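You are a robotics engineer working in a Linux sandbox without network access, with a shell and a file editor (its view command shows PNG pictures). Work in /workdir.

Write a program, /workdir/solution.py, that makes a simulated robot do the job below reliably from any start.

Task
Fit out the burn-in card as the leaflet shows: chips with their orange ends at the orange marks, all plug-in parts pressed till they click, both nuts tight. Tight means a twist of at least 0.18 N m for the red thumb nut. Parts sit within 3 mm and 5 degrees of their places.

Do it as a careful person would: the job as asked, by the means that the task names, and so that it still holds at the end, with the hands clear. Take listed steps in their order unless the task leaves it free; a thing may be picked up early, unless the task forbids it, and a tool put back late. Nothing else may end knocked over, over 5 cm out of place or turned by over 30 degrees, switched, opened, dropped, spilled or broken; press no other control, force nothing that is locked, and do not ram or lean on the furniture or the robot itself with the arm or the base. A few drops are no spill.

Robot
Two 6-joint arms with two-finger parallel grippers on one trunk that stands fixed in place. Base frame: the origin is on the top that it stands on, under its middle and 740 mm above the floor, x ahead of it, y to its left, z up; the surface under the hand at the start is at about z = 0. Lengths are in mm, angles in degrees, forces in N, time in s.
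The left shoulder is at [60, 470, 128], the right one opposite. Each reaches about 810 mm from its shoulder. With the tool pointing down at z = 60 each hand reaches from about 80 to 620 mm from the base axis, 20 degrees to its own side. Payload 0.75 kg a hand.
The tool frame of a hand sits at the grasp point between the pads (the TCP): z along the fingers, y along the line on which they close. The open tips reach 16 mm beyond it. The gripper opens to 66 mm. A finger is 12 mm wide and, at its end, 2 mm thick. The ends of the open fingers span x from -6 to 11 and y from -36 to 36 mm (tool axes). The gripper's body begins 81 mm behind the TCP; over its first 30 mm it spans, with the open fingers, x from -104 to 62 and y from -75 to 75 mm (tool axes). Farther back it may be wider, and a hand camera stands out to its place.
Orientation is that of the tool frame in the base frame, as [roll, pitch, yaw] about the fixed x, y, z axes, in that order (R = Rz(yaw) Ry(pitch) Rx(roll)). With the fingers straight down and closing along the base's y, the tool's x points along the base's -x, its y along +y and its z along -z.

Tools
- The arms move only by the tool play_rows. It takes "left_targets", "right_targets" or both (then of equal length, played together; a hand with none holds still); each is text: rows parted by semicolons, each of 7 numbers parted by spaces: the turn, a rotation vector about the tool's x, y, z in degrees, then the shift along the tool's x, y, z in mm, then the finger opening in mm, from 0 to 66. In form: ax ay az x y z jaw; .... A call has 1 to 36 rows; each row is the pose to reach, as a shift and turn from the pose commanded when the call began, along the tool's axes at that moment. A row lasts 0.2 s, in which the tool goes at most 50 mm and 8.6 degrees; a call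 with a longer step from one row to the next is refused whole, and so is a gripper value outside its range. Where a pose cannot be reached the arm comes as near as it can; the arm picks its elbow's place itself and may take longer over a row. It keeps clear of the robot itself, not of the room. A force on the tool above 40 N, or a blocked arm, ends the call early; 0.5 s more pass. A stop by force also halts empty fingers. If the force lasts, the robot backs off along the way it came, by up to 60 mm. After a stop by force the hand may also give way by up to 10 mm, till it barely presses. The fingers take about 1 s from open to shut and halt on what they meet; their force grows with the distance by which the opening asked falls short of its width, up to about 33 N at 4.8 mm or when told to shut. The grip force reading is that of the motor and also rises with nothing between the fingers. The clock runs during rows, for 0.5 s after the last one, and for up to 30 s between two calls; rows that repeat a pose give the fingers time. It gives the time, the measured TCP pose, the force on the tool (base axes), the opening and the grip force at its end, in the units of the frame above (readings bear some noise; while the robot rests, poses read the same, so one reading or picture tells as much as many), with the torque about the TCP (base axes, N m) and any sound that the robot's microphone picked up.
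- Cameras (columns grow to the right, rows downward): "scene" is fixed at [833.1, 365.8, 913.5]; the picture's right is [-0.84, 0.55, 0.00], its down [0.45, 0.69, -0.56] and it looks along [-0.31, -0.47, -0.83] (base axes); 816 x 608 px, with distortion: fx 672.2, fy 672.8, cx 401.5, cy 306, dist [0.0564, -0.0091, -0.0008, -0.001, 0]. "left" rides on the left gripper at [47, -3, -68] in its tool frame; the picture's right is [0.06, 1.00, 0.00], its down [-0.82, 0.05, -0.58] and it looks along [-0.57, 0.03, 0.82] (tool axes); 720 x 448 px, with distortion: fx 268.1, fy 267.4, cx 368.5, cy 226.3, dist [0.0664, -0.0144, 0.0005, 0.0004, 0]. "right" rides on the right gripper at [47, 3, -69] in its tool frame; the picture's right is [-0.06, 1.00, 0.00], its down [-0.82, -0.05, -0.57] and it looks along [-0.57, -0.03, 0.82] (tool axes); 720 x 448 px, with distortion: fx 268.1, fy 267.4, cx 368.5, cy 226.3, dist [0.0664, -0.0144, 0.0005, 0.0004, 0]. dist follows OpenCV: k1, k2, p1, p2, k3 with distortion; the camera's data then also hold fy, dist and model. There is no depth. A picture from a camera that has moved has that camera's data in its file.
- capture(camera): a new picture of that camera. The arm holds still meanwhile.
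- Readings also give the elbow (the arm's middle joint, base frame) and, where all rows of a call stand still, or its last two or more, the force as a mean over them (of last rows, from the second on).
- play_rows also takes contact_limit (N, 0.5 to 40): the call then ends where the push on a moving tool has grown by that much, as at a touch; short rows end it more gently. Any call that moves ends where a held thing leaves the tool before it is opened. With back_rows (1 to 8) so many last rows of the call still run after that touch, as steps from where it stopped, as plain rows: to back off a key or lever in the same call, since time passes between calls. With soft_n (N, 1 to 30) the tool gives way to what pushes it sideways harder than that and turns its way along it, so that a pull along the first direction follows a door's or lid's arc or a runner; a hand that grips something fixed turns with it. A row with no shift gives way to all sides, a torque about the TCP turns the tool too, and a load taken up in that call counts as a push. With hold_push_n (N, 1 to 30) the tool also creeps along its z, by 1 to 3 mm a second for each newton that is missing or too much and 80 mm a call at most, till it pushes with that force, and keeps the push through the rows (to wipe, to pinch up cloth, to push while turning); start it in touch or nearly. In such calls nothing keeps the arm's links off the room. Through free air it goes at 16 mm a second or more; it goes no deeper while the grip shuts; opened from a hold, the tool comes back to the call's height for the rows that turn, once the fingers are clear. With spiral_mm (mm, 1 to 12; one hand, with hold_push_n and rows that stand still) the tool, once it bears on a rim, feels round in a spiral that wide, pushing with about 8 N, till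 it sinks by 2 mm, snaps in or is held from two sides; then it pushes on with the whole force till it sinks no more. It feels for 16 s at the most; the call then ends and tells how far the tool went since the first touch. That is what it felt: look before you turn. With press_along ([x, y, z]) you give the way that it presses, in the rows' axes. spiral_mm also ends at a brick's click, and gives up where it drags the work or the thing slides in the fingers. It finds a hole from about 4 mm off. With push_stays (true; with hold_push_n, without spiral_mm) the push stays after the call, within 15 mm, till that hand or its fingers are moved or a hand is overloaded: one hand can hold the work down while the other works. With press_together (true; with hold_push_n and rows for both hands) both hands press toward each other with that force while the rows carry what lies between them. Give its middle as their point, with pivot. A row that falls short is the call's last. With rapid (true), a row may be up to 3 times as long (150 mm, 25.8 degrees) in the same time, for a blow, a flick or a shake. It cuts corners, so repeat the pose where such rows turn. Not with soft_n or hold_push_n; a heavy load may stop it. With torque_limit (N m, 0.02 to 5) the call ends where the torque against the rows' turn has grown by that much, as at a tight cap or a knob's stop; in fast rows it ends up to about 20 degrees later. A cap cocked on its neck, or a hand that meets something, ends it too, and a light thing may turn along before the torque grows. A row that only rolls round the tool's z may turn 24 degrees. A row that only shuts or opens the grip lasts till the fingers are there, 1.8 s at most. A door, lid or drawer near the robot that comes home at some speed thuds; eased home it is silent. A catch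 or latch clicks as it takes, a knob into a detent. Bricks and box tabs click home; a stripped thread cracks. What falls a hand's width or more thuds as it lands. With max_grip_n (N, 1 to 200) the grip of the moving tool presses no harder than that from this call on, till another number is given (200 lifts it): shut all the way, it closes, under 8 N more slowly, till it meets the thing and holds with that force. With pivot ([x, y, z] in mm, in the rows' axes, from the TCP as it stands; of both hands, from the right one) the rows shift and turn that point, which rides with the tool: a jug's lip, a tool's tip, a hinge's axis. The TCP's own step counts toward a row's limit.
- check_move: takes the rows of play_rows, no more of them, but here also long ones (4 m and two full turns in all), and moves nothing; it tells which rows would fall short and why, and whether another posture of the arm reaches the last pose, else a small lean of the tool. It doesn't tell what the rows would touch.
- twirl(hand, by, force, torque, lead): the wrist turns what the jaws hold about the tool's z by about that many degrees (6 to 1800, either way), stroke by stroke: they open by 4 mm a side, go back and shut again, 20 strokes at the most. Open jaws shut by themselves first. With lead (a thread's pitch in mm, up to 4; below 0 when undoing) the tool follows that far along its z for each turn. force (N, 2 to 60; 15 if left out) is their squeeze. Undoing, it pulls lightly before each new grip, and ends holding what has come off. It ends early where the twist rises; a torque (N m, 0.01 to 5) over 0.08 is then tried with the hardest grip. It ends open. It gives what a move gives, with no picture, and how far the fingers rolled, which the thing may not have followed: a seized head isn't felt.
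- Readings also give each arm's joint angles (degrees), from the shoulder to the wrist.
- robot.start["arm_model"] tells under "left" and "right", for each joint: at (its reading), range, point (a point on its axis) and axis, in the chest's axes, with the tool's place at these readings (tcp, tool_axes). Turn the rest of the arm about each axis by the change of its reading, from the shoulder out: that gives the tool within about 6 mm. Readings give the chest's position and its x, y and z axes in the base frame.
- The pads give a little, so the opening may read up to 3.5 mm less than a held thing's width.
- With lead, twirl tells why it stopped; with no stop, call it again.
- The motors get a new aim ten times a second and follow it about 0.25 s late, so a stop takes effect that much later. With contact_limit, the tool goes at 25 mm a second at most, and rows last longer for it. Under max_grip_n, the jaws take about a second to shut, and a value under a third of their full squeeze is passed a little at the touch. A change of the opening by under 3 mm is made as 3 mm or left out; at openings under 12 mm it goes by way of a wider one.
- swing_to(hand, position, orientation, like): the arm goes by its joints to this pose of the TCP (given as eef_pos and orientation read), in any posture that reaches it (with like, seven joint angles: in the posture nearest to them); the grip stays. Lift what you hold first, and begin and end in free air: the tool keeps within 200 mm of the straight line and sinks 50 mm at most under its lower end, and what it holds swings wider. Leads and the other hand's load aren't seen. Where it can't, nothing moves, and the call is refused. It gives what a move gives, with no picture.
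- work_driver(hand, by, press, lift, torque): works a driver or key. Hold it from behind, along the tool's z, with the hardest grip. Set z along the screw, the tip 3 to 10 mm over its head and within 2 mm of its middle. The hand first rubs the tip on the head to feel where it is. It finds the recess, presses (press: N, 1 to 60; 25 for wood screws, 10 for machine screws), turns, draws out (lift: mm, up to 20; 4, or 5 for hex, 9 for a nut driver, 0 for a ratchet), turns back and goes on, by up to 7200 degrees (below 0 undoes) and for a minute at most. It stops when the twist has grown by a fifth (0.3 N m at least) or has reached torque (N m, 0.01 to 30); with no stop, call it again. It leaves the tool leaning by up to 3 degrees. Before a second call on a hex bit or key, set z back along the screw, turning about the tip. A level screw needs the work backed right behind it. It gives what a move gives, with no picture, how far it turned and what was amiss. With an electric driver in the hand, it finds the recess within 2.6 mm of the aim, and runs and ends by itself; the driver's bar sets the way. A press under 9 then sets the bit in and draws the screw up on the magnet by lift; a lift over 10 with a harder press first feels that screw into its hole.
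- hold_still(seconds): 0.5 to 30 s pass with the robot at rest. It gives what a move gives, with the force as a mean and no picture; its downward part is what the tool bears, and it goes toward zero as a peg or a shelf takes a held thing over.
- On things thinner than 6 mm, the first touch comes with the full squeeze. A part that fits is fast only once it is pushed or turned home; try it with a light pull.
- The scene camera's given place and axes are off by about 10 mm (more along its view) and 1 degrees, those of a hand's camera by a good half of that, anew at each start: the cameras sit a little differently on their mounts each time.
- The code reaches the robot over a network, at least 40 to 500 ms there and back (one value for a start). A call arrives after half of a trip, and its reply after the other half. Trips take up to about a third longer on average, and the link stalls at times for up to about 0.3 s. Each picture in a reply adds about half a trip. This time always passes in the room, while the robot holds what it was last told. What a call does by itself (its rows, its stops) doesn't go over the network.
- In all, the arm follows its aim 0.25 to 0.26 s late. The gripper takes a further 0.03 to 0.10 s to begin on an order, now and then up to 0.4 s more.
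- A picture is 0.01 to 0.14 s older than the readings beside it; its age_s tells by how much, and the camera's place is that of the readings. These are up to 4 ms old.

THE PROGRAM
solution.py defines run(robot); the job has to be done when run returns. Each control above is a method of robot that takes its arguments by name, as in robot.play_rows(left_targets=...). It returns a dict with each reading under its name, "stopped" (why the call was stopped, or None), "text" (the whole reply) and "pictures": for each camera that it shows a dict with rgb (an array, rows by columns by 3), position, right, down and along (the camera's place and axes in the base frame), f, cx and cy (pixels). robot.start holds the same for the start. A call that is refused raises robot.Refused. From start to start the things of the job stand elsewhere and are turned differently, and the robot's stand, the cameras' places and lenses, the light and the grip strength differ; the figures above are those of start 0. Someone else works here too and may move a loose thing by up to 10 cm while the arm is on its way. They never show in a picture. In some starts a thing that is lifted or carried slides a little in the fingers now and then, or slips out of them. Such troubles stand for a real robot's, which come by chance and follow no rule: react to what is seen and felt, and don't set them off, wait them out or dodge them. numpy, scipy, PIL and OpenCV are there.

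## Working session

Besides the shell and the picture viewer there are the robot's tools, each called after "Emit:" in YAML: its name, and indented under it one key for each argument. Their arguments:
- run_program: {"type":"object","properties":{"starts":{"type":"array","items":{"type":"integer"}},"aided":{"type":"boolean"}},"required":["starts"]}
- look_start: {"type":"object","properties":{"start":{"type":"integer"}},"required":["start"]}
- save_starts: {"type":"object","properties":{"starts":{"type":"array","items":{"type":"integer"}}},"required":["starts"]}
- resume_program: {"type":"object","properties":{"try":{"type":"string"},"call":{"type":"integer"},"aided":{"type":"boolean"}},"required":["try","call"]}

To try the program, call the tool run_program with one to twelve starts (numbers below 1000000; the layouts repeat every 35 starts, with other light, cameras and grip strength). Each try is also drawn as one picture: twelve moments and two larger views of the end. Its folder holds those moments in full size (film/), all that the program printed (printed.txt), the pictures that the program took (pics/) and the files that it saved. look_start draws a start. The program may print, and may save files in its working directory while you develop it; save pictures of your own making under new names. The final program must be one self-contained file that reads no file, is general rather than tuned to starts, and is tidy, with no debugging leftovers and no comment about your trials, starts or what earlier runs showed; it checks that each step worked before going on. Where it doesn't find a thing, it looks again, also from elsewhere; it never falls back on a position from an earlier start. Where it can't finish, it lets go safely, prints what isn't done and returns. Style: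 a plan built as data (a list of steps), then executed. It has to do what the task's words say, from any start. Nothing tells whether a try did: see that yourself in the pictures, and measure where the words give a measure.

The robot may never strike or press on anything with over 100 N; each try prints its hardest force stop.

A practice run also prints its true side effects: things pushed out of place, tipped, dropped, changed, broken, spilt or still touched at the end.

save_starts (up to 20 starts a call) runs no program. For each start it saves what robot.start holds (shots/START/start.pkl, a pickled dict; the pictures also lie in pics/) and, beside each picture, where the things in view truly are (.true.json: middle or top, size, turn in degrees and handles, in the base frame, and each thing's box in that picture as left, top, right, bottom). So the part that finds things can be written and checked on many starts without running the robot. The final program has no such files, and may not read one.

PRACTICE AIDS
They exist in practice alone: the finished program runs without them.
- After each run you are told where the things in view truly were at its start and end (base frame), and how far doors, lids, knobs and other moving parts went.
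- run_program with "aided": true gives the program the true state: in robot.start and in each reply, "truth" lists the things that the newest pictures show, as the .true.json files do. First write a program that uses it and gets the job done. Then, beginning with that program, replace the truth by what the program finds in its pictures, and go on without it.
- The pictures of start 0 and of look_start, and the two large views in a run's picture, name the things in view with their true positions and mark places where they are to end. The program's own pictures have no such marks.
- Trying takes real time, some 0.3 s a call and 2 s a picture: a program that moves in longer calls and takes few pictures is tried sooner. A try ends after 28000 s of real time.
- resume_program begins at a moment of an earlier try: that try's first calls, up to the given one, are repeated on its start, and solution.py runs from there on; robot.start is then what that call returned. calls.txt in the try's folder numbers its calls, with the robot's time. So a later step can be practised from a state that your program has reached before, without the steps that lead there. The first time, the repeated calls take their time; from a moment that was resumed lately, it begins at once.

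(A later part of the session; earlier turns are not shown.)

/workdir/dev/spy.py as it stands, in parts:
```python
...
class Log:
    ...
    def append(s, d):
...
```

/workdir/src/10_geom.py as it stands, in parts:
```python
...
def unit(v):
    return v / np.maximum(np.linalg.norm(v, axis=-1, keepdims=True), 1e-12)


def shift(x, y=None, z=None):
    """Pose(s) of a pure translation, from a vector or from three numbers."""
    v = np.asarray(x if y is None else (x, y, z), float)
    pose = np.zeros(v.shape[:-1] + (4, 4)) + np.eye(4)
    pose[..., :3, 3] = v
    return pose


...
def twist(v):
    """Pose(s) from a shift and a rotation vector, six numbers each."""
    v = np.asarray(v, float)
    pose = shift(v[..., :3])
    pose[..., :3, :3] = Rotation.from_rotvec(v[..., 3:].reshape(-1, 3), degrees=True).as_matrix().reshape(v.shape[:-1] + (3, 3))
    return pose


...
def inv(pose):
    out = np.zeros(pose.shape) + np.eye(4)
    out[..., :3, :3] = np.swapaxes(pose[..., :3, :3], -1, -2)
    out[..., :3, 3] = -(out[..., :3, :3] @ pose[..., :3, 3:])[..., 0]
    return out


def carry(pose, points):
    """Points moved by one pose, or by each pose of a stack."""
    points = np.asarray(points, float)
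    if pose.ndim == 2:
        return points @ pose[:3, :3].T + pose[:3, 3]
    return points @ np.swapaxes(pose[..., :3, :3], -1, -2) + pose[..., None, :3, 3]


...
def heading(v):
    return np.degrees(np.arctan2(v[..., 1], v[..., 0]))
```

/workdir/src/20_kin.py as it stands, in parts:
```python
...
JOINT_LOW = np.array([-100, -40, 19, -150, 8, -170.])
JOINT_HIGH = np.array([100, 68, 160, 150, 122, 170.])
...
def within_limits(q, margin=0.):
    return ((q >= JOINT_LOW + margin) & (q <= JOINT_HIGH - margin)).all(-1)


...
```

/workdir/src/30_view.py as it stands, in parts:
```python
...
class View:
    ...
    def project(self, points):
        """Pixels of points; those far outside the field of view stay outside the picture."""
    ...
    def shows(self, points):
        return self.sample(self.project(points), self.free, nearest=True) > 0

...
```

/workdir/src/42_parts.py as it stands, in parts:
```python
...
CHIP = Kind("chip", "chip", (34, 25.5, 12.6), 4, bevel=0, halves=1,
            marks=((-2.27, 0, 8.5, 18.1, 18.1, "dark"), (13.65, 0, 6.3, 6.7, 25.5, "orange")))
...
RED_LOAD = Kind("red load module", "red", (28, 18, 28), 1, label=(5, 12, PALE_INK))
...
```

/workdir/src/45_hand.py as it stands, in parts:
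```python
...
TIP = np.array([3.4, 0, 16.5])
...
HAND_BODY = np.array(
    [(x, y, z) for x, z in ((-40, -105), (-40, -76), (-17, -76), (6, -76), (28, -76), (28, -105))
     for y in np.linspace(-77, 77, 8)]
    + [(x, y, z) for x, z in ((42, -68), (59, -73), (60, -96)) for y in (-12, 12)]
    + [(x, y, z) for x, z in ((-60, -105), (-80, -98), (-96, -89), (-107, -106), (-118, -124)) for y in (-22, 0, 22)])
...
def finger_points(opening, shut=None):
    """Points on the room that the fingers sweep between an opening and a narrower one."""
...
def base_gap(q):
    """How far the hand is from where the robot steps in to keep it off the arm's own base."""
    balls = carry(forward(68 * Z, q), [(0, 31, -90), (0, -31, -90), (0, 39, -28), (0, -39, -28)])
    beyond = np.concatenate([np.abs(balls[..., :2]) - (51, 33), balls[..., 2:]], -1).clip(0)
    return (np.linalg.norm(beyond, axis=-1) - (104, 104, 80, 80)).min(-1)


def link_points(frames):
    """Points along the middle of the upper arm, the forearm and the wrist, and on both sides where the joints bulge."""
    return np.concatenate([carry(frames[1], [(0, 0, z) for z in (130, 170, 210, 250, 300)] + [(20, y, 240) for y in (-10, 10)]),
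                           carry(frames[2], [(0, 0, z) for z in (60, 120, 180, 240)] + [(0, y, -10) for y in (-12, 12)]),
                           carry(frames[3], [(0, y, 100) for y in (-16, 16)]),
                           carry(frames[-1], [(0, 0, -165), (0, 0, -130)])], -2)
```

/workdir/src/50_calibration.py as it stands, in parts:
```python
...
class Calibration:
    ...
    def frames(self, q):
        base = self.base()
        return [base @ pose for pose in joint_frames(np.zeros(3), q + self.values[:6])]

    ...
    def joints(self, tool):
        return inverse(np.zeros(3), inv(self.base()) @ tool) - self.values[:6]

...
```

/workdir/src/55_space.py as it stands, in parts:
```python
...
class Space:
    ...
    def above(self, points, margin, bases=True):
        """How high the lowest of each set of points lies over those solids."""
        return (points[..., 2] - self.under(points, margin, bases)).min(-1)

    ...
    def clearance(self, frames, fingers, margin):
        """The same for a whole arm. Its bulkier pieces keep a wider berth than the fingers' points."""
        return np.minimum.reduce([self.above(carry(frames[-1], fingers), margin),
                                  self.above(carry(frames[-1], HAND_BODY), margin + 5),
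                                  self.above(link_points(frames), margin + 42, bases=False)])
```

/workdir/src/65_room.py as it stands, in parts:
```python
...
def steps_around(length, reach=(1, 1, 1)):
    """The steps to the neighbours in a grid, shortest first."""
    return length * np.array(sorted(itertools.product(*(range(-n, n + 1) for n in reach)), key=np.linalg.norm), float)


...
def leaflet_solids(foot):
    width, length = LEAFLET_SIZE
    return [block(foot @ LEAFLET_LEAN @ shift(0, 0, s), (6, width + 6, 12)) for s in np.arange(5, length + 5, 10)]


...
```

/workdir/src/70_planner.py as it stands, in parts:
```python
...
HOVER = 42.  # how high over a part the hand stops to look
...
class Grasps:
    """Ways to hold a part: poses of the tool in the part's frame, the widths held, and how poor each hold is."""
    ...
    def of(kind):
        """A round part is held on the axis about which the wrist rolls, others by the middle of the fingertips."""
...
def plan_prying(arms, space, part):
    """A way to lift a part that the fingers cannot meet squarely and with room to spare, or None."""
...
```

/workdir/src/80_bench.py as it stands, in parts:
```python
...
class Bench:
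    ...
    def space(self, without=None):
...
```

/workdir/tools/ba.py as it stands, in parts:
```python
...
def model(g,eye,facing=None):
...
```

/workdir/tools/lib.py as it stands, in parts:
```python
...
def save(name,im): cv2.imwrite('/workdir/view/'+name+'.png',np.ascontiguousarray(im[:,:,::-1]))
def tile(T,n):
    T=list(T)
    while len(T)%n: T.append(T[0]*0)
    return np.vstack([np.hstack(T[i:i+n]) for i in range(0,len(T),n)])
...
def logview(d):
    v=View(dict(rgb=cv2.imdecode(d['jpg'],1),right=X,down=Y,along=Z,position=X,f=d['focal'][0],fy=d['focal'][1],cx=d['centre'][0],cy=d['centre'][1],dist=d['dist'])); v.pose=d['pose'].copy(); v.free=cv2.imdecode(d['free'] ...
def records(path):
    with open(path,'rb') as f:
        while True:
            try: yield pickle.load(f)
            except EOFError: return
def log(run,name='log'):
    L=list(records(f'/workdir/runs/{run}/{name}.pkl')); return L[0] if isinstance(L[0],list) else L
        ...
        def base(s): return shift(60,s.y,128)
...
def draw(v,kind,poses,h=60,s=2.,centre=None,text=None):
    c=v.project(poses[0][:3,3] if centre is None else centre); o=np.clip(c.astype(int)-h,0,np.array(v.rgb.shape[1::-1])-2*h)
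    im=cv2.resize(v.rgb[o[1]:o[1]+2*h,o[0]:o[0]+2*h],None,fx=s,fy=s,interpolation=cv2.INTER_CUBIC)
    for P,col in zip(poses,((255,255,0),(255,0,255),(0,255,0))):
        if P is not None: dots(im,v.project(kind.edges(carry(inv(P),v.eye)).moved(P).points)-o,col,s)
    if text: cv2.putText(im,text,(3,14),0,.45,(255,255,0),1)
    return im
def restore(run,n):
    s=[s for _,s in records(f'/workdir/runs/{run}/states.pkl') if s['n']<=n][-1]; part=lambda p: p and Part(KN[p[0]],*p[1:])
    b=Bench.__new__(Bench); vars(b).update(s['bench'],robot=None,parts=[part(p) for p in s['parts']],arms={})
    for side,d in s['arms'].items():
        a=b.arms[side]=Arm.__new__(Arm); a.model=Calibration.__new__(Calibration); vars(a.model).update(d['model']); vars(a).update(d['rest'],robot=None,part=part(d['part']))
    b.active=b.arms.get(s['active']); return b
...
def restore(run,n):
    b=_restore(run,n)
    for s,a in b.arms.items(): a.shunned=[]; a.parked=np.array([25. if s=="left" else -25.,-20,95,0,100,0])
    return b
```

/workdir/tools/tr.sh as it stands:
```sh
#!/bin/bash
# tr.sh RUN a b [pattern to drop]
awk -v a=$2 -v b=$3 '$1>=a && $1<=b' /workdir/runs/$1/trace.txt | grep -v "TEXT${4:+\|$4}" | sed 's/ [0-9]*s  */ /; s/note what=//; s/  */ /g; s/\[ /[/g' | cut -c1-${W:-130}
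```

```bash
cd /workdir/tools; grep -h "red lo\|R2" ../runs/026_start30/trace.txt ../runs/027_start30/trace.txt ../runs/028_start65/trace.txt | cut -c1-150 | head -20; cat ../src/20_kin.py | sed -n 1,56p; cat > e_.py <<'EOF'
from lib import *
b=restore('030_start100',1101); part=[p for p in b.parts if p.kind is RED_LOAD][0]; print(part.pose, b.arms['right'].model.base()[:3,3], b.arms['left'].model.base()[:3,3])
G=Grasps.of(part.kind); sp=b.space(part)
for arm in b.arms.values():
    tools=part.pose@G.poses; ok=(np.abs(tools[:,2,1])<.2)&(tools[:,2,2]<-.45); tools=tools[ok]; W=G.widths[ok]
    q=arm.model.joints(tools); above=arm.model.joints(shift(0,0,HOVER)@tools)
    a=within_limits(q,2); c=a&within_limits(above,2); gap=np.minimum(base_gap(q),base_gap(above))
    print(arm.side,len(q),a.sum(),c.sum(),(c&(np.abs(q-above).max(1)<40)).sum(),(c&(gap>0)).sum())
    seen=set()
    for k in np.nonzero(a)[0][np.argsort(-gap[a])]:
        key=(tuple(tools[k,:3,2].round(1)),tuple(tools[k,:3,1].round(1)))
        if key in seen: continue
        seen.add(key)
        room=sp.clearance(arm.model.frames(q[k:k+1]),finger_points(W[k]+10,W[k]),2)
        print(q[k].round(),above[k].round(),tools[k,:3,2],'gap %.0f %.0f'%(base_gap(q[k]),base_gap(above[k])),room)
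print(JOINT_LOW,JOINT_HIGH)
EOF
python3 e_.py
```

```text
67 151s   note what=found kind=red load module at=[ 165.1 -414.7    8.1] score=70.9 kept=True
994 2012s == red load module at R2
998 2021s   refit red lo n2 m0.88 tilt2 [ 168.4 -412.8    9. ] moved 4
998 2021s   label kind=red load module sharpness=[ 0.9 -0.2 -0.5  0.9] contrast=[ 0.  1.  1. 40.]
998 2021s move red load module [ 168.5 -412.8    8.8] z [1.  0.3 0. ] NONE
998 2021s MISHAP no hand can get at the red load module
999 2025s == red load module at R2
1001 2027s   refit red lo n1 m0.86 tilt1 [ 168.3 -412.5    8.3] moved 1
1001 2027s move red load module [ 168.3 -412.5    8.8] z [1.  0.3 0. ] NONE
1001 2027s MISHAP no hand can get at the red load module
1002 2031s == red load module at R2
1004 2034s   refit red lo n1 m0.82 tilt2 [ 169.4 -412.8    9.1] moved 1
1004 2034s move red load module [ 169.4 -412.8    8.8] z [1.  0.3 0. ] NONE
1004 2034s MISHAP no hand can get at the red load module
1005 2038s == red load module at R2
1007 2041s   refit red lo n1 m0.88 tilt2 [ 168.4 -412.6    8.3] moved 1
1007 2041s move red load module [ 168.4 -412.6    8.8] z [1.  0.3 0. ] NONE
1007 2041s MISHAP no hand can get at the red load module
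70 156s   note what=found kind=red load module at=[ 185.5 -413.4    9. ] score=72.6 kept=True
1103 1729s == red load module at R2

# ---------------------------------------------------------------- kinematics

JOINT_AXES = (2, 1, 1, 2, 1, 2)
LINKS = shift([(0, 0, 0), (59.55, 0, 300), (0, 0, 200), (0, 0, 100), (0, 0, 0), (0, 0, 199.75)])
JOINT_LOW = np.array([-100, -40, 19, -150, 8, -170.])
JOINT_HIGH = np.array([100, 68, 160, 150, 122, 170.])


def joint_frames(shoulder, q):
    """The frame of each joint after its turn, and last that of the tool."""
    pose, frames = shift(shoulder), []
    for k, axis in enumerate(JOINT_AXES):
        frames.append(pose @ turn(axis, q[..., k]))
        pose = frames[-1] @ LINKS[k]
    return frames + [pose]


def forward(shoulder, q):
    return joint_frames(shoulder, q)[-1]


def inverse(shoulder, tool):
    """Joint angles (elbow up, wrist unflipped) for tool pose(s); NaN where out of reach."""
    wrist = (tool @ inv(LINKS[5]))[..., :3, 3] - shoulder
    upper, fore = np.linalg.norm(LINKS[1, :3, 3]), LINKS[2, 2, 3] + LINKS[3, 2, 3]
    crook = np.arctan2(LINKS[1, 0, 3], LINKS[1, 2, 3])
    span = np.linalg.norm(wrist, axis=-1)
    with np.errstate(invalid="ignore"):
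        lift = np.arccos((upper ** 2 + span ** 2 - fore ** 2) / (2 * upper * span))
        bend = np.arccos((span ** 2 - upper ** 2 - fore ** 2) / (2 * upper * fore))
    q = [heading(wrist), np.degrees(np.arccos(wrist[..., 2] / span) - lift - crook), np.degrees(bend + crook)]
    rest = inv(turn(2, q[0]) @ turn(1, q[1] + q[2])) @ tool
    q += [heading(rest[..., :3, 2]), np.degrees(np.arccos(np.clip(rest[..., 2, 2], -1, 1))),
          np.degrees(np.arctan2(rest[..., 2, 1], -rest[..., 2, 0]))]
    return np.stack(q, -1)


def within_limits(q, margin=0.):
    return ((q >= JOINT_LOW + margin) & (q <= JOINT_HIGH - margin)).all(-1)


def stretch(q):
    """How unsteady the arm is for being stretched: 0 with a square elbow, and 1 when that is 20 degrees from straight."""
    return (1 / np.sin(np.radians(np.clip(q[..., 2] - 11, 5, 90))) - 1) ** 1.5 / 3


def jacobian(shoulder, q):
    """The tool's nudge for one degree of each joint, as columns."""
    return offset(forward(shoulder, q), forward(shoulder, q + .01 * np.eye(6))).T / .01


def joints_near(shoulder, q, tool):
    """Refines coarse joint angles by the finer reading of the tool's pose."""
    slopes = jacobian(shoulder, q)
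    return q + slopes.T @ np.linalg.solve(slopes @ slopes.T + .05 * np.eye(6), offset(forward(shoulder, q), tool))
[[  -0.26    0.      0.96  196.62]
 [   0.96   -0.      0.26 -421.66]
 [   0.      1.     -0.      8.83]
 [   0.      0.      0.      1.  ]] [  65.64 -495.18  128.08] [ 52.12 443.37 126.97]
left 420 0 0 0 0
right 420 263 263 263 74
[ 22.  26. 122.   3.  93.   6.] [ 22.  19. 121.   3. 100.   7.] [-0.84 -0.23 -0.5 ] gap 58 59 [-141.52]
[ 22.  15. 129.   2.  83.   7.] [ 22.   8. 127.   2.  91.   8.] [-0.68 -0.19 -0.71] gap 51 54 [-146.85]
[ 23.   3. 137.   2.  72.   8.] [ 23.  -4. 134.   2.  82.   9.] [-0.48 -0.13 -0.87] gap 41 46 [-156.38]
[ 25. -10. 145.   0.  61.  11.] [ 25. -17. 141.   0.  72.  11.] [-0.25 -0.07 -0.97] gap 31 38 [-181.25]
[ 29. -23. 155.  -2.  50.  16.] [ 29. -30. 149.  -2.  63.  16.] [-0.  0. -1.] gap 12 28 [-180.37]
[  29.  -25.  156.   -2.   51. -163.] [  29.  -32.  150.   -2.   63. -163.] [-0.  0. -1.] gap 6 22 [-193.37]
[ 73.  20. 137. -31.  81.  -9.] [ 73.  12. 137. -30.  88. -13.] [ 0.23 -0.84 -0.5 ] gap 3 3 [-303.76]
[ 69.   8. 143. -29.  72. -15.] [ 69.  -1. 141. -28.  81. -20.] [ 0.19 -0.68 -0.71] gap -3 -1 [-264.56]
[ 68.   6. 144. -29.  72. 164.] [ 68.  -3. 142. -28.  82. 159.] [ 0.19 -0.68 -0.71] gap -6 -3 [-241.4]
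[ 61.  -5. 148. -26.  63. -26.] [ 61. -13. 145. -24.  73. -30.] [ 0.13 -0.48 -0.87] gap -11 -6 [-230.97]
[ 60.  -7. 149. -26.  63. 153.] [ 60. -15. 146. -24.  74. 148.] [ 0.13 -0.48 -0.87] gap -14 -8 [-219.17]
[ 49. -16. 153. -18.  54. -43.] [ 49. -24. 149. -16.  66. -46.] [ 0.07 -0.25 -0.97] gap -19 -11 [-197.63]
[ 48. -17. 153. -18.  55. 136.] [ 48. -25. 149. -16.  67. 132.] [ 0.07 -0.25 -0.97] gap -23 -13 [-197.24]
[ 32. -24. 156.  -2.  49. -71.] [ 32. -31. 151.  -2.  62. -71.] [-0.  0. -1.] gap -27 -17 [-172.87]
[ 29. -24. 157.  -2.  49. 107.] [ 29. -32. 152.  -2.  62. 107.] [-0.  0. -1.] gap -30 -19 [-179.37]
[-31.  16. 149.  36.  73.  14.] [-31.   5. 149.  34.  82.  21.] [-0.23  0.84 -0.5 ] gap -31 -30 [-119.17]
[ -31.   14.  150.   36.   73. -165.] [ -31.    3.  150.   35.   83. -158.] [-0.23  0.84 -0.5 ] gap -32 -30 [-107.26]
[-24.   1. 154.  35.  65.  25.] [-24. -10. 152.  32.  76.  33.] [-0.19  0.68 -0.71] gap -33 -29 [-116.69]
[  10.  -23.  158.   18.   50. -106.] [  10.  -32.  153.   15.   63. -101.] [-0.07  0.25 -0.97] gap -33 -23 [-141.24]
[ -23.   -1.  154.   35.   66. -154.] [ -23.  -12.  152.   32.   76. -146.] [-0.19  0.68 -0.71] gap -34 -28 [-107.61]
[-13. -13. 157.  30.  57.  42.] [-12. -23. 153.  26.  69.  50.] [-0.13  0.48 -0.87] gap -34 -27 [-101.27]
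[  8. -24. 158.  17.  51.  72.] [  8. -32. 153.  14.  64.  77.] [-0.07  0.25 -0.97] gap -35 -23 [-90.06]
[ -11.  -15.  157.   30.   58. -136.] [ -11.  -24.  153.   26.   70. -128.] [-0.13  0.48 -0.87] gap -36 -27 [-103.37]
[-100.  -40.   19. -150.    8. -170.] [100.  68. 160. 150. 122. 170.]
```

```bash
cd /workdir/tools; W=150 ./tr.sh 028_start65 1103 1135 "hold\|card"; cat ../src/55_space.py; grep -n "def leaflet_solids" -B3 -A12 ../src/65_room.py | cut -c1-170; cat >> e_.py <<'EOF'
print(b.leaflet, b.card[:3,3]); print([s.round() for s in leaflet_solids(b.leaflet)])
EOF
python3 e_.py | tail -32
```

```text
1103 == red load module at R2
1107 refit red lo n2 m0.94 tilt0 [184.8 -412.7 8.4] moved 1
1107 label kind=red load module sharpness=[-0.4 0.7 0.7 0.3] contrast=[0. 1. 38. 0.]
1109 label kind=red load module sharpness=[0. 0.7 1.3 0.3] contrast=[0. 1. 45. 0.]
1109 move red load module [184.9 -412.8 8.8] z [1. 0.3 -0. ] NONE
1111 refit red lo n1 m0.87 tilt0 [184.9 -413.1 8.7] moved 0
1111 pry skew=[0. 0. 0. -17.3 17.3 17.3] cost=2.2
1126 pick error=[0.7 0.4 0.5 0.2 -0.8 0.3] depth=8.4


# ---------------------------------------------------------------- free space


class Space:
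    """The table as a map of heights. A solid is the corners of a convex body; it fills all room below its top."""
    ORIGIN = np.array([-250., -950.])
    SHAPE = (1900, 1200)

    def __init__(self, solids, bases=()):
        self.solids, self.bases, self.maps = list(solids), list(bases), {}

    def heights(self, margin, bases):
        """Tenths of a millimetre, with every solid grown by the margin."""
        if (margin, bases) not in self.maps:
            layers = [(solid[:, 2].max() + up * margin, out * margin, solid)
                      for solid in self.solids + self.bases * bases for up, out in ((.5, 1.), (1., .6))]
            heights = np.full(self.SHAPE, 10 * margin, np.int16)
            for top, out, solid in sorted(layers, key=lambda layer: layer[0]):
                hull = cv2.convexHull(np.round((solid[:, :2] - self.ORIGIN) * 16).astype(np.int32))
                cv2.fillConvexPoly(heights, hull, round(10 * top), shift=4)
                cv2.polylines(heights, [hull], True, round(10 * top), max(1, round(2 * out - 1)), shift=4)
            self.maps[margin, bases] = heights
        return self.maps[margin, bases]

    def under(self, points, margin=0, bases=True):
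        """The height under each point of the solids grown by the margin."""
        cells = (points[..., :2] + (.5 - self.ORIGIN)).astype(np.int32)
        return self.heights(margin, bases)[cells[..., 1].clip(0, self.SHAPE[0] - 1), cells[..., 0].clip(0, self.SHAPE[1] - 1)] / 10

    def above(self, points, margin, bases=True):
        """How high the lowest of each set of points lies over those solids."""
        return (points[..., 2] - self.under(points, margin, bases)).min(-1)

    def uneven(self, point, reach):
        """Whether there is anything near a point that a part could lean on."""
        return np.ptp(self.under(point + steps_around(reach / 9, (9, 9, 0)))) > 2

    def open_spots(self, low, high, room, count, spacing):
        """Flat places with room around them on the table or a tray, between two corners; first those that both arms reach best."""
        heights = self.heights(0, True)
        flat = ((heights == 0) | (heights == 10 * TRAY_FLOOR)).astype(np.uint8)
        (left, top), (right, bottom) = (np.array([low, high]) - self.ORIGIN).astype(int)
        free = cv2.distanceTransform(flat, cv2.DIST_L2, 3)[top:bottom, left:right]
        x, y = np.meshgrid(np.arange(left, right) + self.ORIGIN[0], np.arange(top, bottom) + self.ORIGIN[1])
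        merit = np.where(free > room, 1000 + np.minimum(free, room + 15) - .15 * np.hypot(x - 60, np.abs(y) + 470), 0)
        spots = []
        while len(spots) < count and merit.max() > 0:
            column, row = cv2.minMaxLoc(merit)[3]
            cv2.circle(merit, (column, row), spacing, 0, -1)
            spots.append((x[row, column], y[row, column], heights[row + top, column + left] / 10))
        return np.array(spots).reshape(-1, 3)

    def clearance(self, frames, fingers, margin):
        """The same for a whole arm. Its bulkier pieces keep a wider berth than the fingers' points."""
        return np.minimum.reduce([self.above(carry(frames[-1], fingers), margin),
                                  self.above(carry(frames[-1], HAND_BODY), margin + 5),
                                  self.above(link_points(frames), margin + 42, bases=False)])
131-    return level(fit.pose) if fit.hits > 40 else None
132-
133-
134:def leaflet_solids(foot):
135-    width, length = LEAFLET_SIZE
136-    return [block(foot @ LEAFLET_LEAN @ shift(0, 0, s), (6, width + 6, 12)) for s in np.arange(5, length + 5, 10)]
137-
138-
139-def tray_solids(pose, size, height=TRAY_RIM):
140-    rims = [block(pose @ shift(outward * (np.array([*size, 0]) / 2 - 2.5) + height / 2 * Z),
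141-                  np.where(outward, 5, (*size, height))) for outward in (X, -X, Y, -Y)]
142-    return rims + [block(pose @ shift(0, 0, TRAY_FLOOR / 2), (*size, TRAY_FLOOR))]
143-
144-
145-def card_solids(card):
146-    blocks = [(0, 0, *CARD_SIZE)] + [(x, y, 8, 8, STUD_TOP) for x, y in STUDS.values()]
       [ 201., -371.,  223.],
       [ 195., -372.,  233.],
       [ 135.,   50.,  223.],
       [ 129.,   49.,  233.]]), array([[ 191., -372.,  228.],
       [ 185., -373.,  239.],
       [ 125.,   48.,  228.],
       [ 119.,   48.,  239.],
       [ 196., -372.,  231.],
       [ 191., -372.,  242.],
       [ 130.,   49.,  231.],
       [ 124.,   48.,  242.]]), array([[ 186., -373.,  237.],
       [ 180., -374.,  247.],
       [ 120.,   48.,  237.],
       [ 114.,   47.,  247.],
       [ 192., -372.,  240.],
       [ 186., -373.,  250.],
       [ 125.,   49.,  240.],
       [ 119.,   48.,  250.]]), array([[ 181., -374.,  246.],
       [ 176., -375.,  256.],
       [ 115.,   47.,  246.],
       [ 109.,   46.,  256.],
       [ 187., -373.,  249.],
       [ 181., -374.,  259.],
       [ 120.,   48.,  249.],
       [ 114.,   47.,  259.]]), array([[ 177., -375.,  254.],
       [ 171., -376.,  265.],
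       [ 110.,   46.,  254.],
       [ 104.,   45.,  265.],
       [ 182., -374.,  257.],
       [ 176., -375.,  268.],
       [ 115.,   47.,  257.],
       [ 109.,   46.,  268.]])]
```

View /workdir/runs/030_start100/film.png

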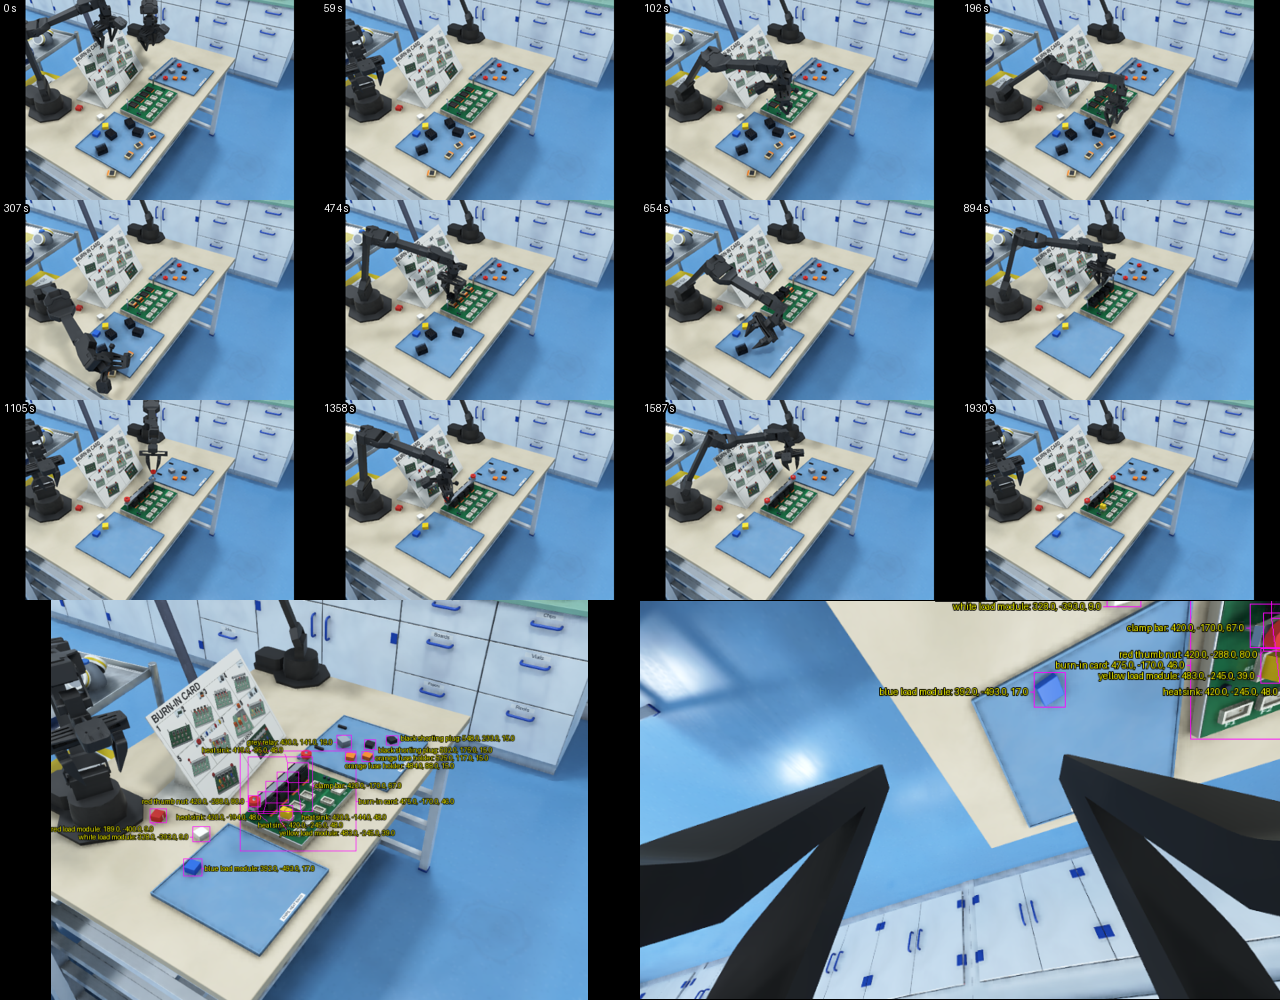

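```bash
cd /workdir/tools; cat > e_.py <<'EOF'
from lib import *
for run,n in (('030_start100',1101),('028_start65',1103),('026_start30',999)):
    b=restore(run,n); part=[p for p in b.parts if p.kind is RED_LOAD][0]; arm=b.arms['right']
    print(run,'part in leaflet frame',carry(inv(b.leaflet),part.pose[:3,3]),'from base',part.pose[:2,3]-arm.model.base()[:2,3], 'heading',heading(b.leaflet[:3,0]))
    G=Grasps.of(part.kind); sp=b.space(part)
    tips = TIP - 3 * Z + (G.widths[:, None, None] / 2 - 3) * np.array([Y, -Y]); rows=[]
    for angle in (0,10,20,30,40):
        skews=np.unique(np.pad(angle * unit(steps_around(1)[1:]), ((0, 0), (3, 0))), axis=0); gape=6+.45*angle
        touching = (np.abs(carry(twist(skews)[:, None] @ G.poses, tips)) < part.kind.size / 2).all((2, 3))
        i,j=np.nonzero(touching); tools=part.pose@twist(skews)[i]@G.poses[j]; q=arm.model.joints(tools); ok=within_limits(q,2)&(tools[:,2,2]<-.3)
        i,j,tools,q=i[ok],j[ok],tools[ok],q[ok]; fr=arm.model.frames(q); W=G.widths[j]
        f=np.where(W==28,sp.above(carry(fr[-1],finger_points(28+gape,28)),2),sp.above(carry(fr[-1],finger_points(18+gape,18)),2))
        body=sp.above(carry(fr[-1],HAND_BODY),7); link=sp.above(link_points(fr),44,bases=False); gap=base_gap(q)
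        print(angle,len(q),'f',(f>0).sum(),'body',(body>0).sum(),'link',(link>0).sum(),'gap',(gap>0).sum(),'| body+gap',((body>0)&(gap>0)).sum(),'+link',((body>0)&(gap>0)&(link>0)).sum(),'+f',((body>0)&(gap>0)&(link>0)&(f>0)).sum(), 'nolink',((body>0)&(gap>0)&(f>0)).sum())
        good=(body>0)&(gap>0)&(link>0)
        if good.any():
            k=np.nonzero(good)[0][f[good].argmax()]; print('    best f',f[k],W[k],tools[k,:3,2],tools[k,:3,1],q[k].round(),gap[k].round())
    print(plan_prying(list(b.arms.values()),sp,part) is not None)
EOF
python3 e_.py
```

```text
030_start100 part in leaflet frame [-134.55 -262.56    8.83] from base [130.98  73.51] heading 8.950806699487035
0 263 f 94 body 0 link 92 gap 74 | body+gap 0 +link 0 +f 0 nolink 0
10 6048 f 1511 body 102 link 2368 gap 2517 | body+gap 0 +link 0 +f 0 nolink 0
20 5925 f 1028 body 279 link 2344 gap 3014 | body+gap 0 +link 0 +f 0 nolink 0
30 7751 f 632 body 354 link 3400 gap 4713 | body+gap 69 +link 69 +f 0 nolink 0
    best f -0.19887888299976453 28.0 [-0.56  0.25 -0.79] [0.08 0.97 0.24] [  5.   5. 139.  15.  73.  -3.] 25.0
40 7794 f 493 body 409 link 3569 gap 5020 | body+gap 189 +link 189 +f 36 nolink 36
    best f 9.360178316226678 28.0 [-0.58  0.4  -0.71] [0.57 0.82 0.  ] [ -3.   7. 140.  20.  76.  20.] 0.0
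False
028_start65 part in leaflet frame [-130.46 -266.8     9.02] from base [131.85  71.99] heading 7.786967337886421
0 269 f 125 body 0 link 100 gap 67 | body+gap 0 +link 0 +f 0 nolink 0
10 6335 f 2097 body 150 link 2631 gap 2208 | body+gap 0 +link 0 +f 0 nolink 0
20 6146 f 1362 body 348 link 2554 gap 2696 | body+gap 3 +link 3 +f 2 nolink 2
    best f 0.8181603973974703 28.0 [-0.09  0.33 -0.94] [-0.25  0.91  0.34] [  1. -21. 157.  22.  54. -28.] 4.0
30 7982 f 758 body 412 link 3564 gap 4578 | body+gap 77 +link 77 +f 1 nolink 1
    best f 0.8118305742565965 28.0 [-0.55  0.24 -0.8 ] [0.08 0.97 0.24] [  5.   4. 140.  15.  72.  -3.] 21.0
40 7923 f 586 body 431 link 3762 gap 4906 | body+gap 185 +link 185 +f 42 nolink 42
    best f 9.53345428694708 28.0 [-0.64  0.29 -0.71] [ 0.42  0.91 -0.  ] [  2.  10. 136.  16.  78.  18.] 16.0
True
026_start30 part in leaflet frame [-135.01 -264.17    8.83] from base [131.41  73.29] heading 8.835523635905236
0 263 f 103 body 0 link 92 gap 74 | body+gap 0 +link 0 +f 0 nolink 0
10 6055 f 1716 body 122 link 2415 gap 2509 | body+gap 0 +link 0 +f 0 nolink 0
20 5927 f 1097 body 288 link 2385 gap 3015 | body+gap 0 +link 0 +f 0 nolink 0
30 7751 f 660 body 371 link 3415 gap 4715 | body+gap 76 +link 76 +f 2 nolink 2
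    best f 1.4677932326407337 28.0 [-0.56  0.25 -0.79] [0.08 0.97 0.24] [  5.   4. 140.  15.  73.  -3.] 21.0
40 7800 f 524 body 425 link 3619 gap 5031 | body+gap 198 +link 198 +f 37 nolink 37
    best f 9.360148507916715 28.0 [-0.58  0.4  -0.71] [-0.57 -0.82 -0.  ] [  -3.    7.  140.   20.   77. -159.] 2.0
True
```

```bash
cd /workdir/tools; cat > e_.py <<'EOF'
from lib import *
L=log('030_start76'); room=[d for d in L if d['tag']=='room'][0]; P=np.array([631,-520,15.])
for d in L:
    if d['tag']=='cand' and d['kind']=='chip' and d['n']<460: print(d['n'],d['point'].round(),round(float(d['score']),2),None if d['pose'] is None else (d['pose'][:3,3].round(),d['pose'][:3,2]))
T=[]
for d in L:
    if d['tag'] in('view','scene') and d['n']<380 and d['who'] in('look_at','hiding_places','take_bearings'):
        v=logview(d); uv=v.project(P)
        if v.shows(P[None])[0] and 20<uv[0]<v.rgb.shape[1]-20 and 20<uv[1]<v.rgb.shape[0]-20 and carry(inv(v.pose),P)[2]>30 and len(T)<12: T.append(draw(v,CHIP,[None],h=50,s=2.5,centre=P,text='%d %s %.0f'%(d['n'],d['tag'],np.linalg.norm(v.eye-P))))
save('a',tile(T,4)); print(room['table'],[ (p[:3,3],heading(p[:3,0]),s) for p,s in restore('030_start76',295).trays])
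EOF
python3 e_.py
```

```text
66 [ 581. -359.   20.] 0.74 (array([ 578., -347.,   14.]), array([0.03, 0.04, 1.  ]))
66 [ 604. -442.   20.] 0.74 (array([ 597., -455.,   14.]), array([-0.02,  0.03,  1.  ]))
66 [ 516. -446.   20.] 0.72 (array([ 501., -444.,   14.]), array([-0.01,  0.02,  1.  ]))
66 [ 434. -201.   36.] 0.28 (array([ 441., -198.,   45.]), array([ 0.1 , -0.99,  0.01]))
66 [ 373. -379.   20.] 0.18 (array([ 383., -396.,   19.]), array([-0.12, -0.08, -0.99]))
66 [ 368. -391.   20.] 0.26 (array([ 380., -393.,   16.]), array([ 0.04,  0.01, -1.  ]))
66 [ 387. -413.   20.] 0.12 (array([ 376., -387.,   33.]), array([ 0.78, -0.62, -0.12]))
66 [ 393. -407.   20.] 0.11 (array([ 382., -396.,   19.]), array([-0.16, -0.09, -0.98]))
66 [549. 317.  20.] 0.38 (array([545., 319.,  15.]), array([-0.03,  0.05, -1.  ]))
66 [570. 134.  20.] 0.34 (array([571., 130.,  15.]), array([ 0.01, -0.03, -1.  ]))
66 [414. -39.  36.] 0.49 (array([420., -33.,  34.]), array([-0.01,  0.02, -1.  ]))
66 [405. -39.  36.] 0.49 (array([420., -34.,  34.]), array([-0.01,  0.02, -1.  ]))
99 [419. -50.  36.] 0.17 (array([421., -36.,  32.]), array([-0.03,  0.02,  1.  ]))
99 [413. -32.  36.] 0.17 (array([421., -36.,  32.]), array([-0.03,  0.02,  1.  ]))
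105 [415. -50.  36.] 0.19 (array([422., -39.,  42.]), array([ 0.56, -0.11,  0.82]))
317 [ 536. -120.   36.] 0.0 None
317 [ 546. -119.   36.] 0.0 None
387 [423. -49.  36.] 0.15 (array([419., -36.,  33.]), array([ 0.03, -0.01,  1.  ]))
393 [409. -32.  36.] 0.08 (array([418., -38.,  34.]), array([-0.01, -0.01,  1.  ]))
393 [417. -32.  36.] 0.17 (array([411., -48.,  51.]), array([0.19, 0.96, 0.19]))
393 [425. -32.  36.] 0.15 (array([418., -46.,  46.]), array([-0.04,  0.99,  0.11]))
[[[ 694.  392.]]

 [[ 670.  400.]]

 [[ 558.  432.]]

 [[ 486.  452.]]

 [[ 354.  488.]]

 [[ 294.  504.]]

 [[ 218.  524.]]

 [[ 202.  528.]]

 [[ 182.  528.]]

 [[ 162.  508.]]

 [[  50.  368.]]

 [[  50. -644.]]

 [[ 110. -644.]]

 [[ 414. -636.]]

 [[ 502. -632.]]

 [[ 694. -360.]]] [(array([ 497.7 , -416.95,    0.  ]), np.float64(-179.59800277381922), (300.0, 272.0)), (array([504.98, 220.49,   0.  ]), np.float64(179.71254038762476), (300.0, 282.0))]
```

View /workdir/view/a.png

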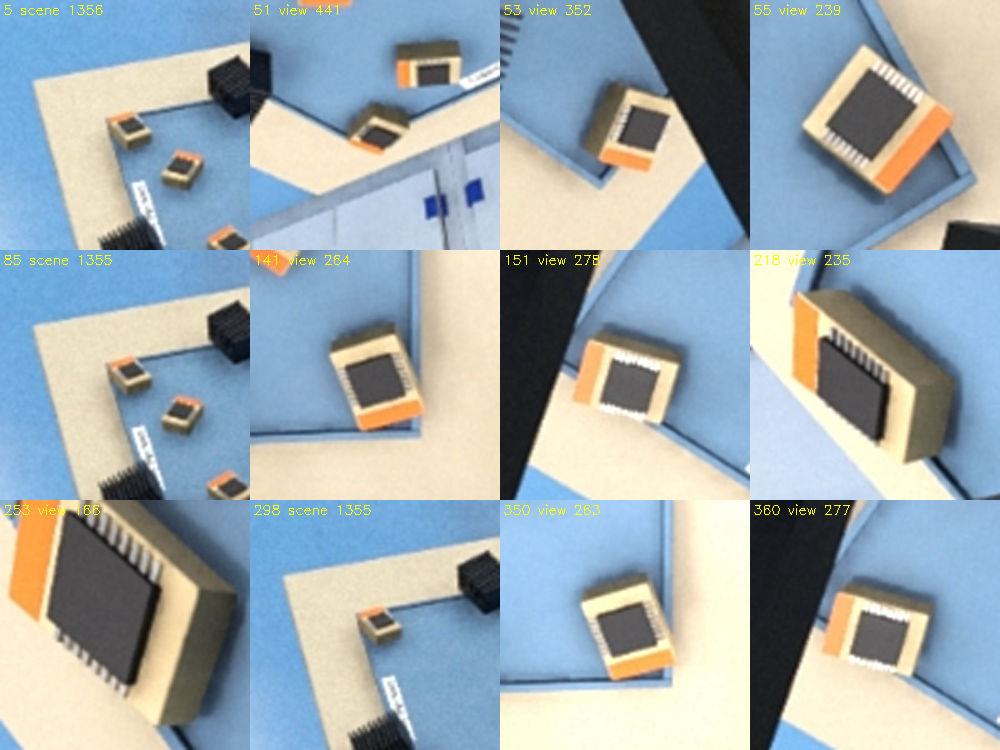

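```bash
cd /workdir/tools; sed -n 1,42p ../src/65_room.py; sed -n 63,131p ../src/65_room.py; cat > e_.py <<'EOF'
from lib import *
for run in sorted(glob.glob('/workdir/runs/030*')+glob.glob('/workdir/runs/028*')):
    s=next(s for n,s in records(run+'/states.pkl') if s['bench']['table'] is not None)['bench']; t=s['table'][:,0]; (c,sz,a)=cv2.minAreaRect(s['table'])
    print(run[-12:],t.min(0),t.max(0),'fill %.2f'%(cv2.contourArea(s['table'])/np.ptp(t,axis=0).prod()),round(a),s['card'][:2,3].round())
EOF
python3 e_.py
```

```text
# ---------------------------------------------------------------- finding the card, the trays and the leaflet

LEAFLET_SIZE = (420., 298.)
LEAFLET_LEAN = shift(0, 0, 5.5) @ turn(1, -30)
TRAY_SIZES = ((300., 272.), (300., 282.))
TRAY_FLOOR, TRAY_RIM = 8., 12.5
GRID_CELL = 4.
GRID = np.stack(np.meshgrid(np.arange(50, 850, GRID_CELL), np.arange(-800, 800, GRID_CELL)), -1)


def colour_lead(view, channel, rivals):
    """By what share one colour channel exceeds the stronger of its rivals."""
    return (view.smooth[..., channel] - view.smooth[..., rivals].max(-1)) / (view.smooth[..., channel] + 15)


def from_above(view, values, z):
    """A picture of values as a plan of the table."""
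    return view.sample(view.project(np.dstack([GRID, np.full(GRID.shape[:2], z)])), values.astype(np.float32))


def find_pattern(plan, patches, count, spacing):
    """The poses at which level patches (x, y, length, width, weight) best match a plan."""
    found, half = [], 70
    for yaw in range(-180, 180, 4):
        kernel = np.zeros((2 * half + 1,) * 2, np.float32)
        for x, y, length, width, weight in patches:
            corners = block(turn(2, yaw) @ shift(x, y, 0), (length, width, 0))[:, :2] / GRID_CELL + half
            cv2.fillConvexPoly(kernel, cv2.convexHull(np.round(16 * corners).astype(np.int32)), weight, shift=4)
        score = cv2.filter2D(plan, -1, kernel, borderType=cv2.BORDER_CONSTANT)
        for _ in range(count):
            _, best, _, cell = cv2.minMaxLoc(score)
            cv2.circle(score, cell, int(spacing / GRID_CELL), -1e9, -1)
            found.append((best, shift(*GRID[cell[::-1]], 0) @ turn(2, yaw)))
    chosen = []
    for _, pose in sorted(found, key=lambda item: -item[0]):
        if len(chosen) < count and all(apart(pose, other)[0] > spacing for other in chosen):
            chosen.append(pose)
    return chosen


def find_card(view, share):
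    """Fits the card in a picture of the whole table. Gives None unless that share of its edges is found."""
    greenness = np.clip(colour_lead(view, 1, [0]) / .12, 0, 1) * (colour_lead(view, 2, [1]) < .03) - .2
    patches = [(0, 0, 225, 304, -.5), (0, 0, *BOARD_SIZE, 1.)] + [(*socket[:4], -.5) for socket in SOCKETS.values()]
    roughs = find_pattern(from_above(view, greenness, BOARD_Z), patches, 4, 20)
    starts = [shift(step) @ rough @ turn(2, flip) for rough in roughs for step in steps_around(12, (2, 2, 0)) for flip in (0, 180)]
    fit = best_fit([view], card_edges, starts, [20, 20, 20, 1, 1, 4], (10, 6, 4, 3, 2), .75)
    return fit if fit.share > share and fit.hits > 80 else None


def tray_edges(size, eye):
    """A tray's outline against the table: the rim, and of a wall that is seen from outside, its foot."""
    sides = zip(*(rectangle(0, 0, z, *size, [25] * 4, (-1, 0, 1)) for z in (TRAY_RIM, 0)))
    return Edges.join([foot if (eye - middle) @ outward > 0 else top for (outward, middle, top), (_, _, foot) in sides])


def fit_tray(views, rough, radii):
    """How many edge points are found of a tray near a rough pose, with its pose and size. Each picture may be a little off."""
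    options = []
    for size, yaw in itertools.product(TRAY_SIZES, (0, 90)):
        model = functools.partial(tray_edges, size)
        pose = fit_edges(views, model, rough @ turn(2, yaw), [20, 20, 2, .1, .1, 4], radii, least=8.).pose
        hits = sum(fit_edges([view], model, pose, (1, 1, 1.5, .3, .3, .2), (4, 2), least=8.).hits for view in views)
        options.append((hits, level(pose), size))
    return max(options, key=lambda option: option[0])


def find_trays(view):
    """Pose and size of each tray, from right to left."""
    blueness = np.clip(colour_lead(view, 2, [0]) / .2, 0, 1) - .5
    roughs = find_pattern(from_above(view, blueness, TRAY_RIM), [(0, 0, 350, 325, -3.), (0, 0, 300, 275, 1.)], 2, 280)
    fits = [fit_tray([view], rough, (12, 8, 4, 3)) for rough in sorted(roughs, key=lambda pose: pose[1, 3])]
    return [(pose, size) for hits, pose, size in fits if hits > 25]


def find_table(view, card):
    """The outline of the table top: that of the bare patches which lie around the card."""
    bare = cv2.morphologyEx((from_above(view, view.likeness("table"), 0) > 50).astype(np.uint8), cv2.MORPH_OPEN, np.ones((5, 5)))
    count, patches = cv2.connectedComponents(bare)
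    near = np.linalg.norm(GRID - card[:2, 3], axis=-1) < 330
    points = GRID[np.isin(patches, [k for k in range(1, count) if (patches[near] == k).any()])]
    return cv2.convexHull(points.astype(np.float32))


def leaflet_edges(_):
    """The sheet's rim, and that of its picture from above."""
    pieces = []
    for (left, right, low, high), count, tint in (((-210, 210, 0, 298), 16, (0, 0, 0)), ((52.5, 149, 11, 79), 8, (-.33,) * 3)):
        a, b, c, d = (0, left, low), (0, right, low), (0, right, high), (0, left, high)
        pieces += [Edges.line(*side, count, tint) for side in ((a, b, -Z), (b, c, Y), (c, d, Z), (d, a, -Y))]
    return Edges.join(pieces).moved(LEAFLET_LEAN)


def find_leaflet(view):
    """The pose of the leaflet's foot, found by the two dark green pictures on its bottom row, or None."""
    paleness = np.log(view.smooth.min(2) + 15) - np.clip(colour_lead(view, 1, [0]) / .2, 0, 1)
    paleness = cv2.GaussianBlur(paleness, (0, 0), 1.5)
    dark = [(0, y, z) for y in (62, 100, 139) for z in (18, 32)] + [(0, -138, 38), (0, -95, 25), (0, -65, 42)]
    pale = [(0, y, z) for y in (-185, -25, 25, 175) for z in (20, 65)] + [(0, -135, 14), (0, -65, 80)]
    best = []
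    for yaw in range(-24, 25, 4):
        x, y = (v.ravel() for v in np.meshgrid(np.arange(100, 400, 6), np.arange(-350, 350, 6)))
        poses = shift(np.column_stack([x, y, 0 * x])) @ turn(2, yaw)
        inked, blank = (np.sort(view.sample(view.project(carry(poses @ LEAFLET_LEAN, p)), paleness)) for p in (dark, pale))
        score = blank[:, :6].mean(1) - inked[:, -6:].mean(1)
        best += [(score[k], poses[k]) for k in np.argsort(-score)[:5]]
    starts = [pose for _, pose in sorted(best, key=lambda item: -item[0])]
    fit = best_fit([view], leaflet_edges, starts, [10, 10, 5, .6, .6, 4], (8, 5, 3, 2), .7)
    return level(fit.pose) if fit.hits > 40 else None
/028_start35 [  50. -696.] [714. 404.] fill 0.94 0 [ 478. -164.]
/028_start39 [  50. -600.] [694. 596.] fill 0.90 90 [465. -76.]
/028_start42 [  50. -652.] [698. 564.] fill 0.99 90 [ 467. -126.]
/028_start44 [  50. -644.] [718. 572.] fill 0.93 0 [ 495. -113.]
/028_start45 [  50. -556.] [666. 640.] fill 0.89 0 [439. -30.]
/028_start46 [  50. -648.] [722. 572.] fill 0.98 90 [ 495. -114.]
/028_start47 [  50. -556.] [658. 672.] fill 0.97 90 [419. -21.]
/028_start52 [  50. -552.] [650. 660.] fill 0.91 90 [424. -26.]
/028_start54 [  50. -512.] [626. 704.] fill 0.99 90 [401.  14.]
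/028_start65 [  50. -724.] [694. 500.] fill 0.93 90 [ 471. -184.]
/028_start71 [  50. -620.] [722. 600.] fill 0.98 90 [491. -86.]
/028_start75 [  50. -708.] [678. 508.] fill 0.93 90 [ 461. -168.]
030_start100 [  50. -724.] [714. 496.] fill 0.97 0 [ 480. -189.]
030_start102 [  50. -604.] [694. 592.] fill 0.92 0 [460. -75.]
030_start110 [  50. -680.] [734. 544.] fill 0.94 90 [ 503. -145.]
/030_start73 [  50. -692.] [674. 524.] fill 0.98 90 [ 452. -168.]
/030_start74 [  50. -592.] [714. 564.] fill 0.92 90 [484. -57.]
/030_start76 [  50. -644.] [694. 528.] fill 0.90 90 [ 475. -112.]
/030_start79 [  50. -640.] [702. 572.] fill 0.91 90 [ 477. -117.]
/030_start83 [  50. -576.] [718. 656.] fill 0.96 89 [487. -37.]
/030_start87 [  50. -536.] [646. 652.] fill 0.90 0 [422.  -8.]
/030_start92 [  50. -632.] [686. 516.] fill 0.84 2 [448. -89.]
/030_start93 [  50. -588.] [698. 636.] fill 0.94 90 [468. -58.]
/030_start96 [  50. -692.] [706. 528.] fill 0.96 90 [ 479. -159.]
```

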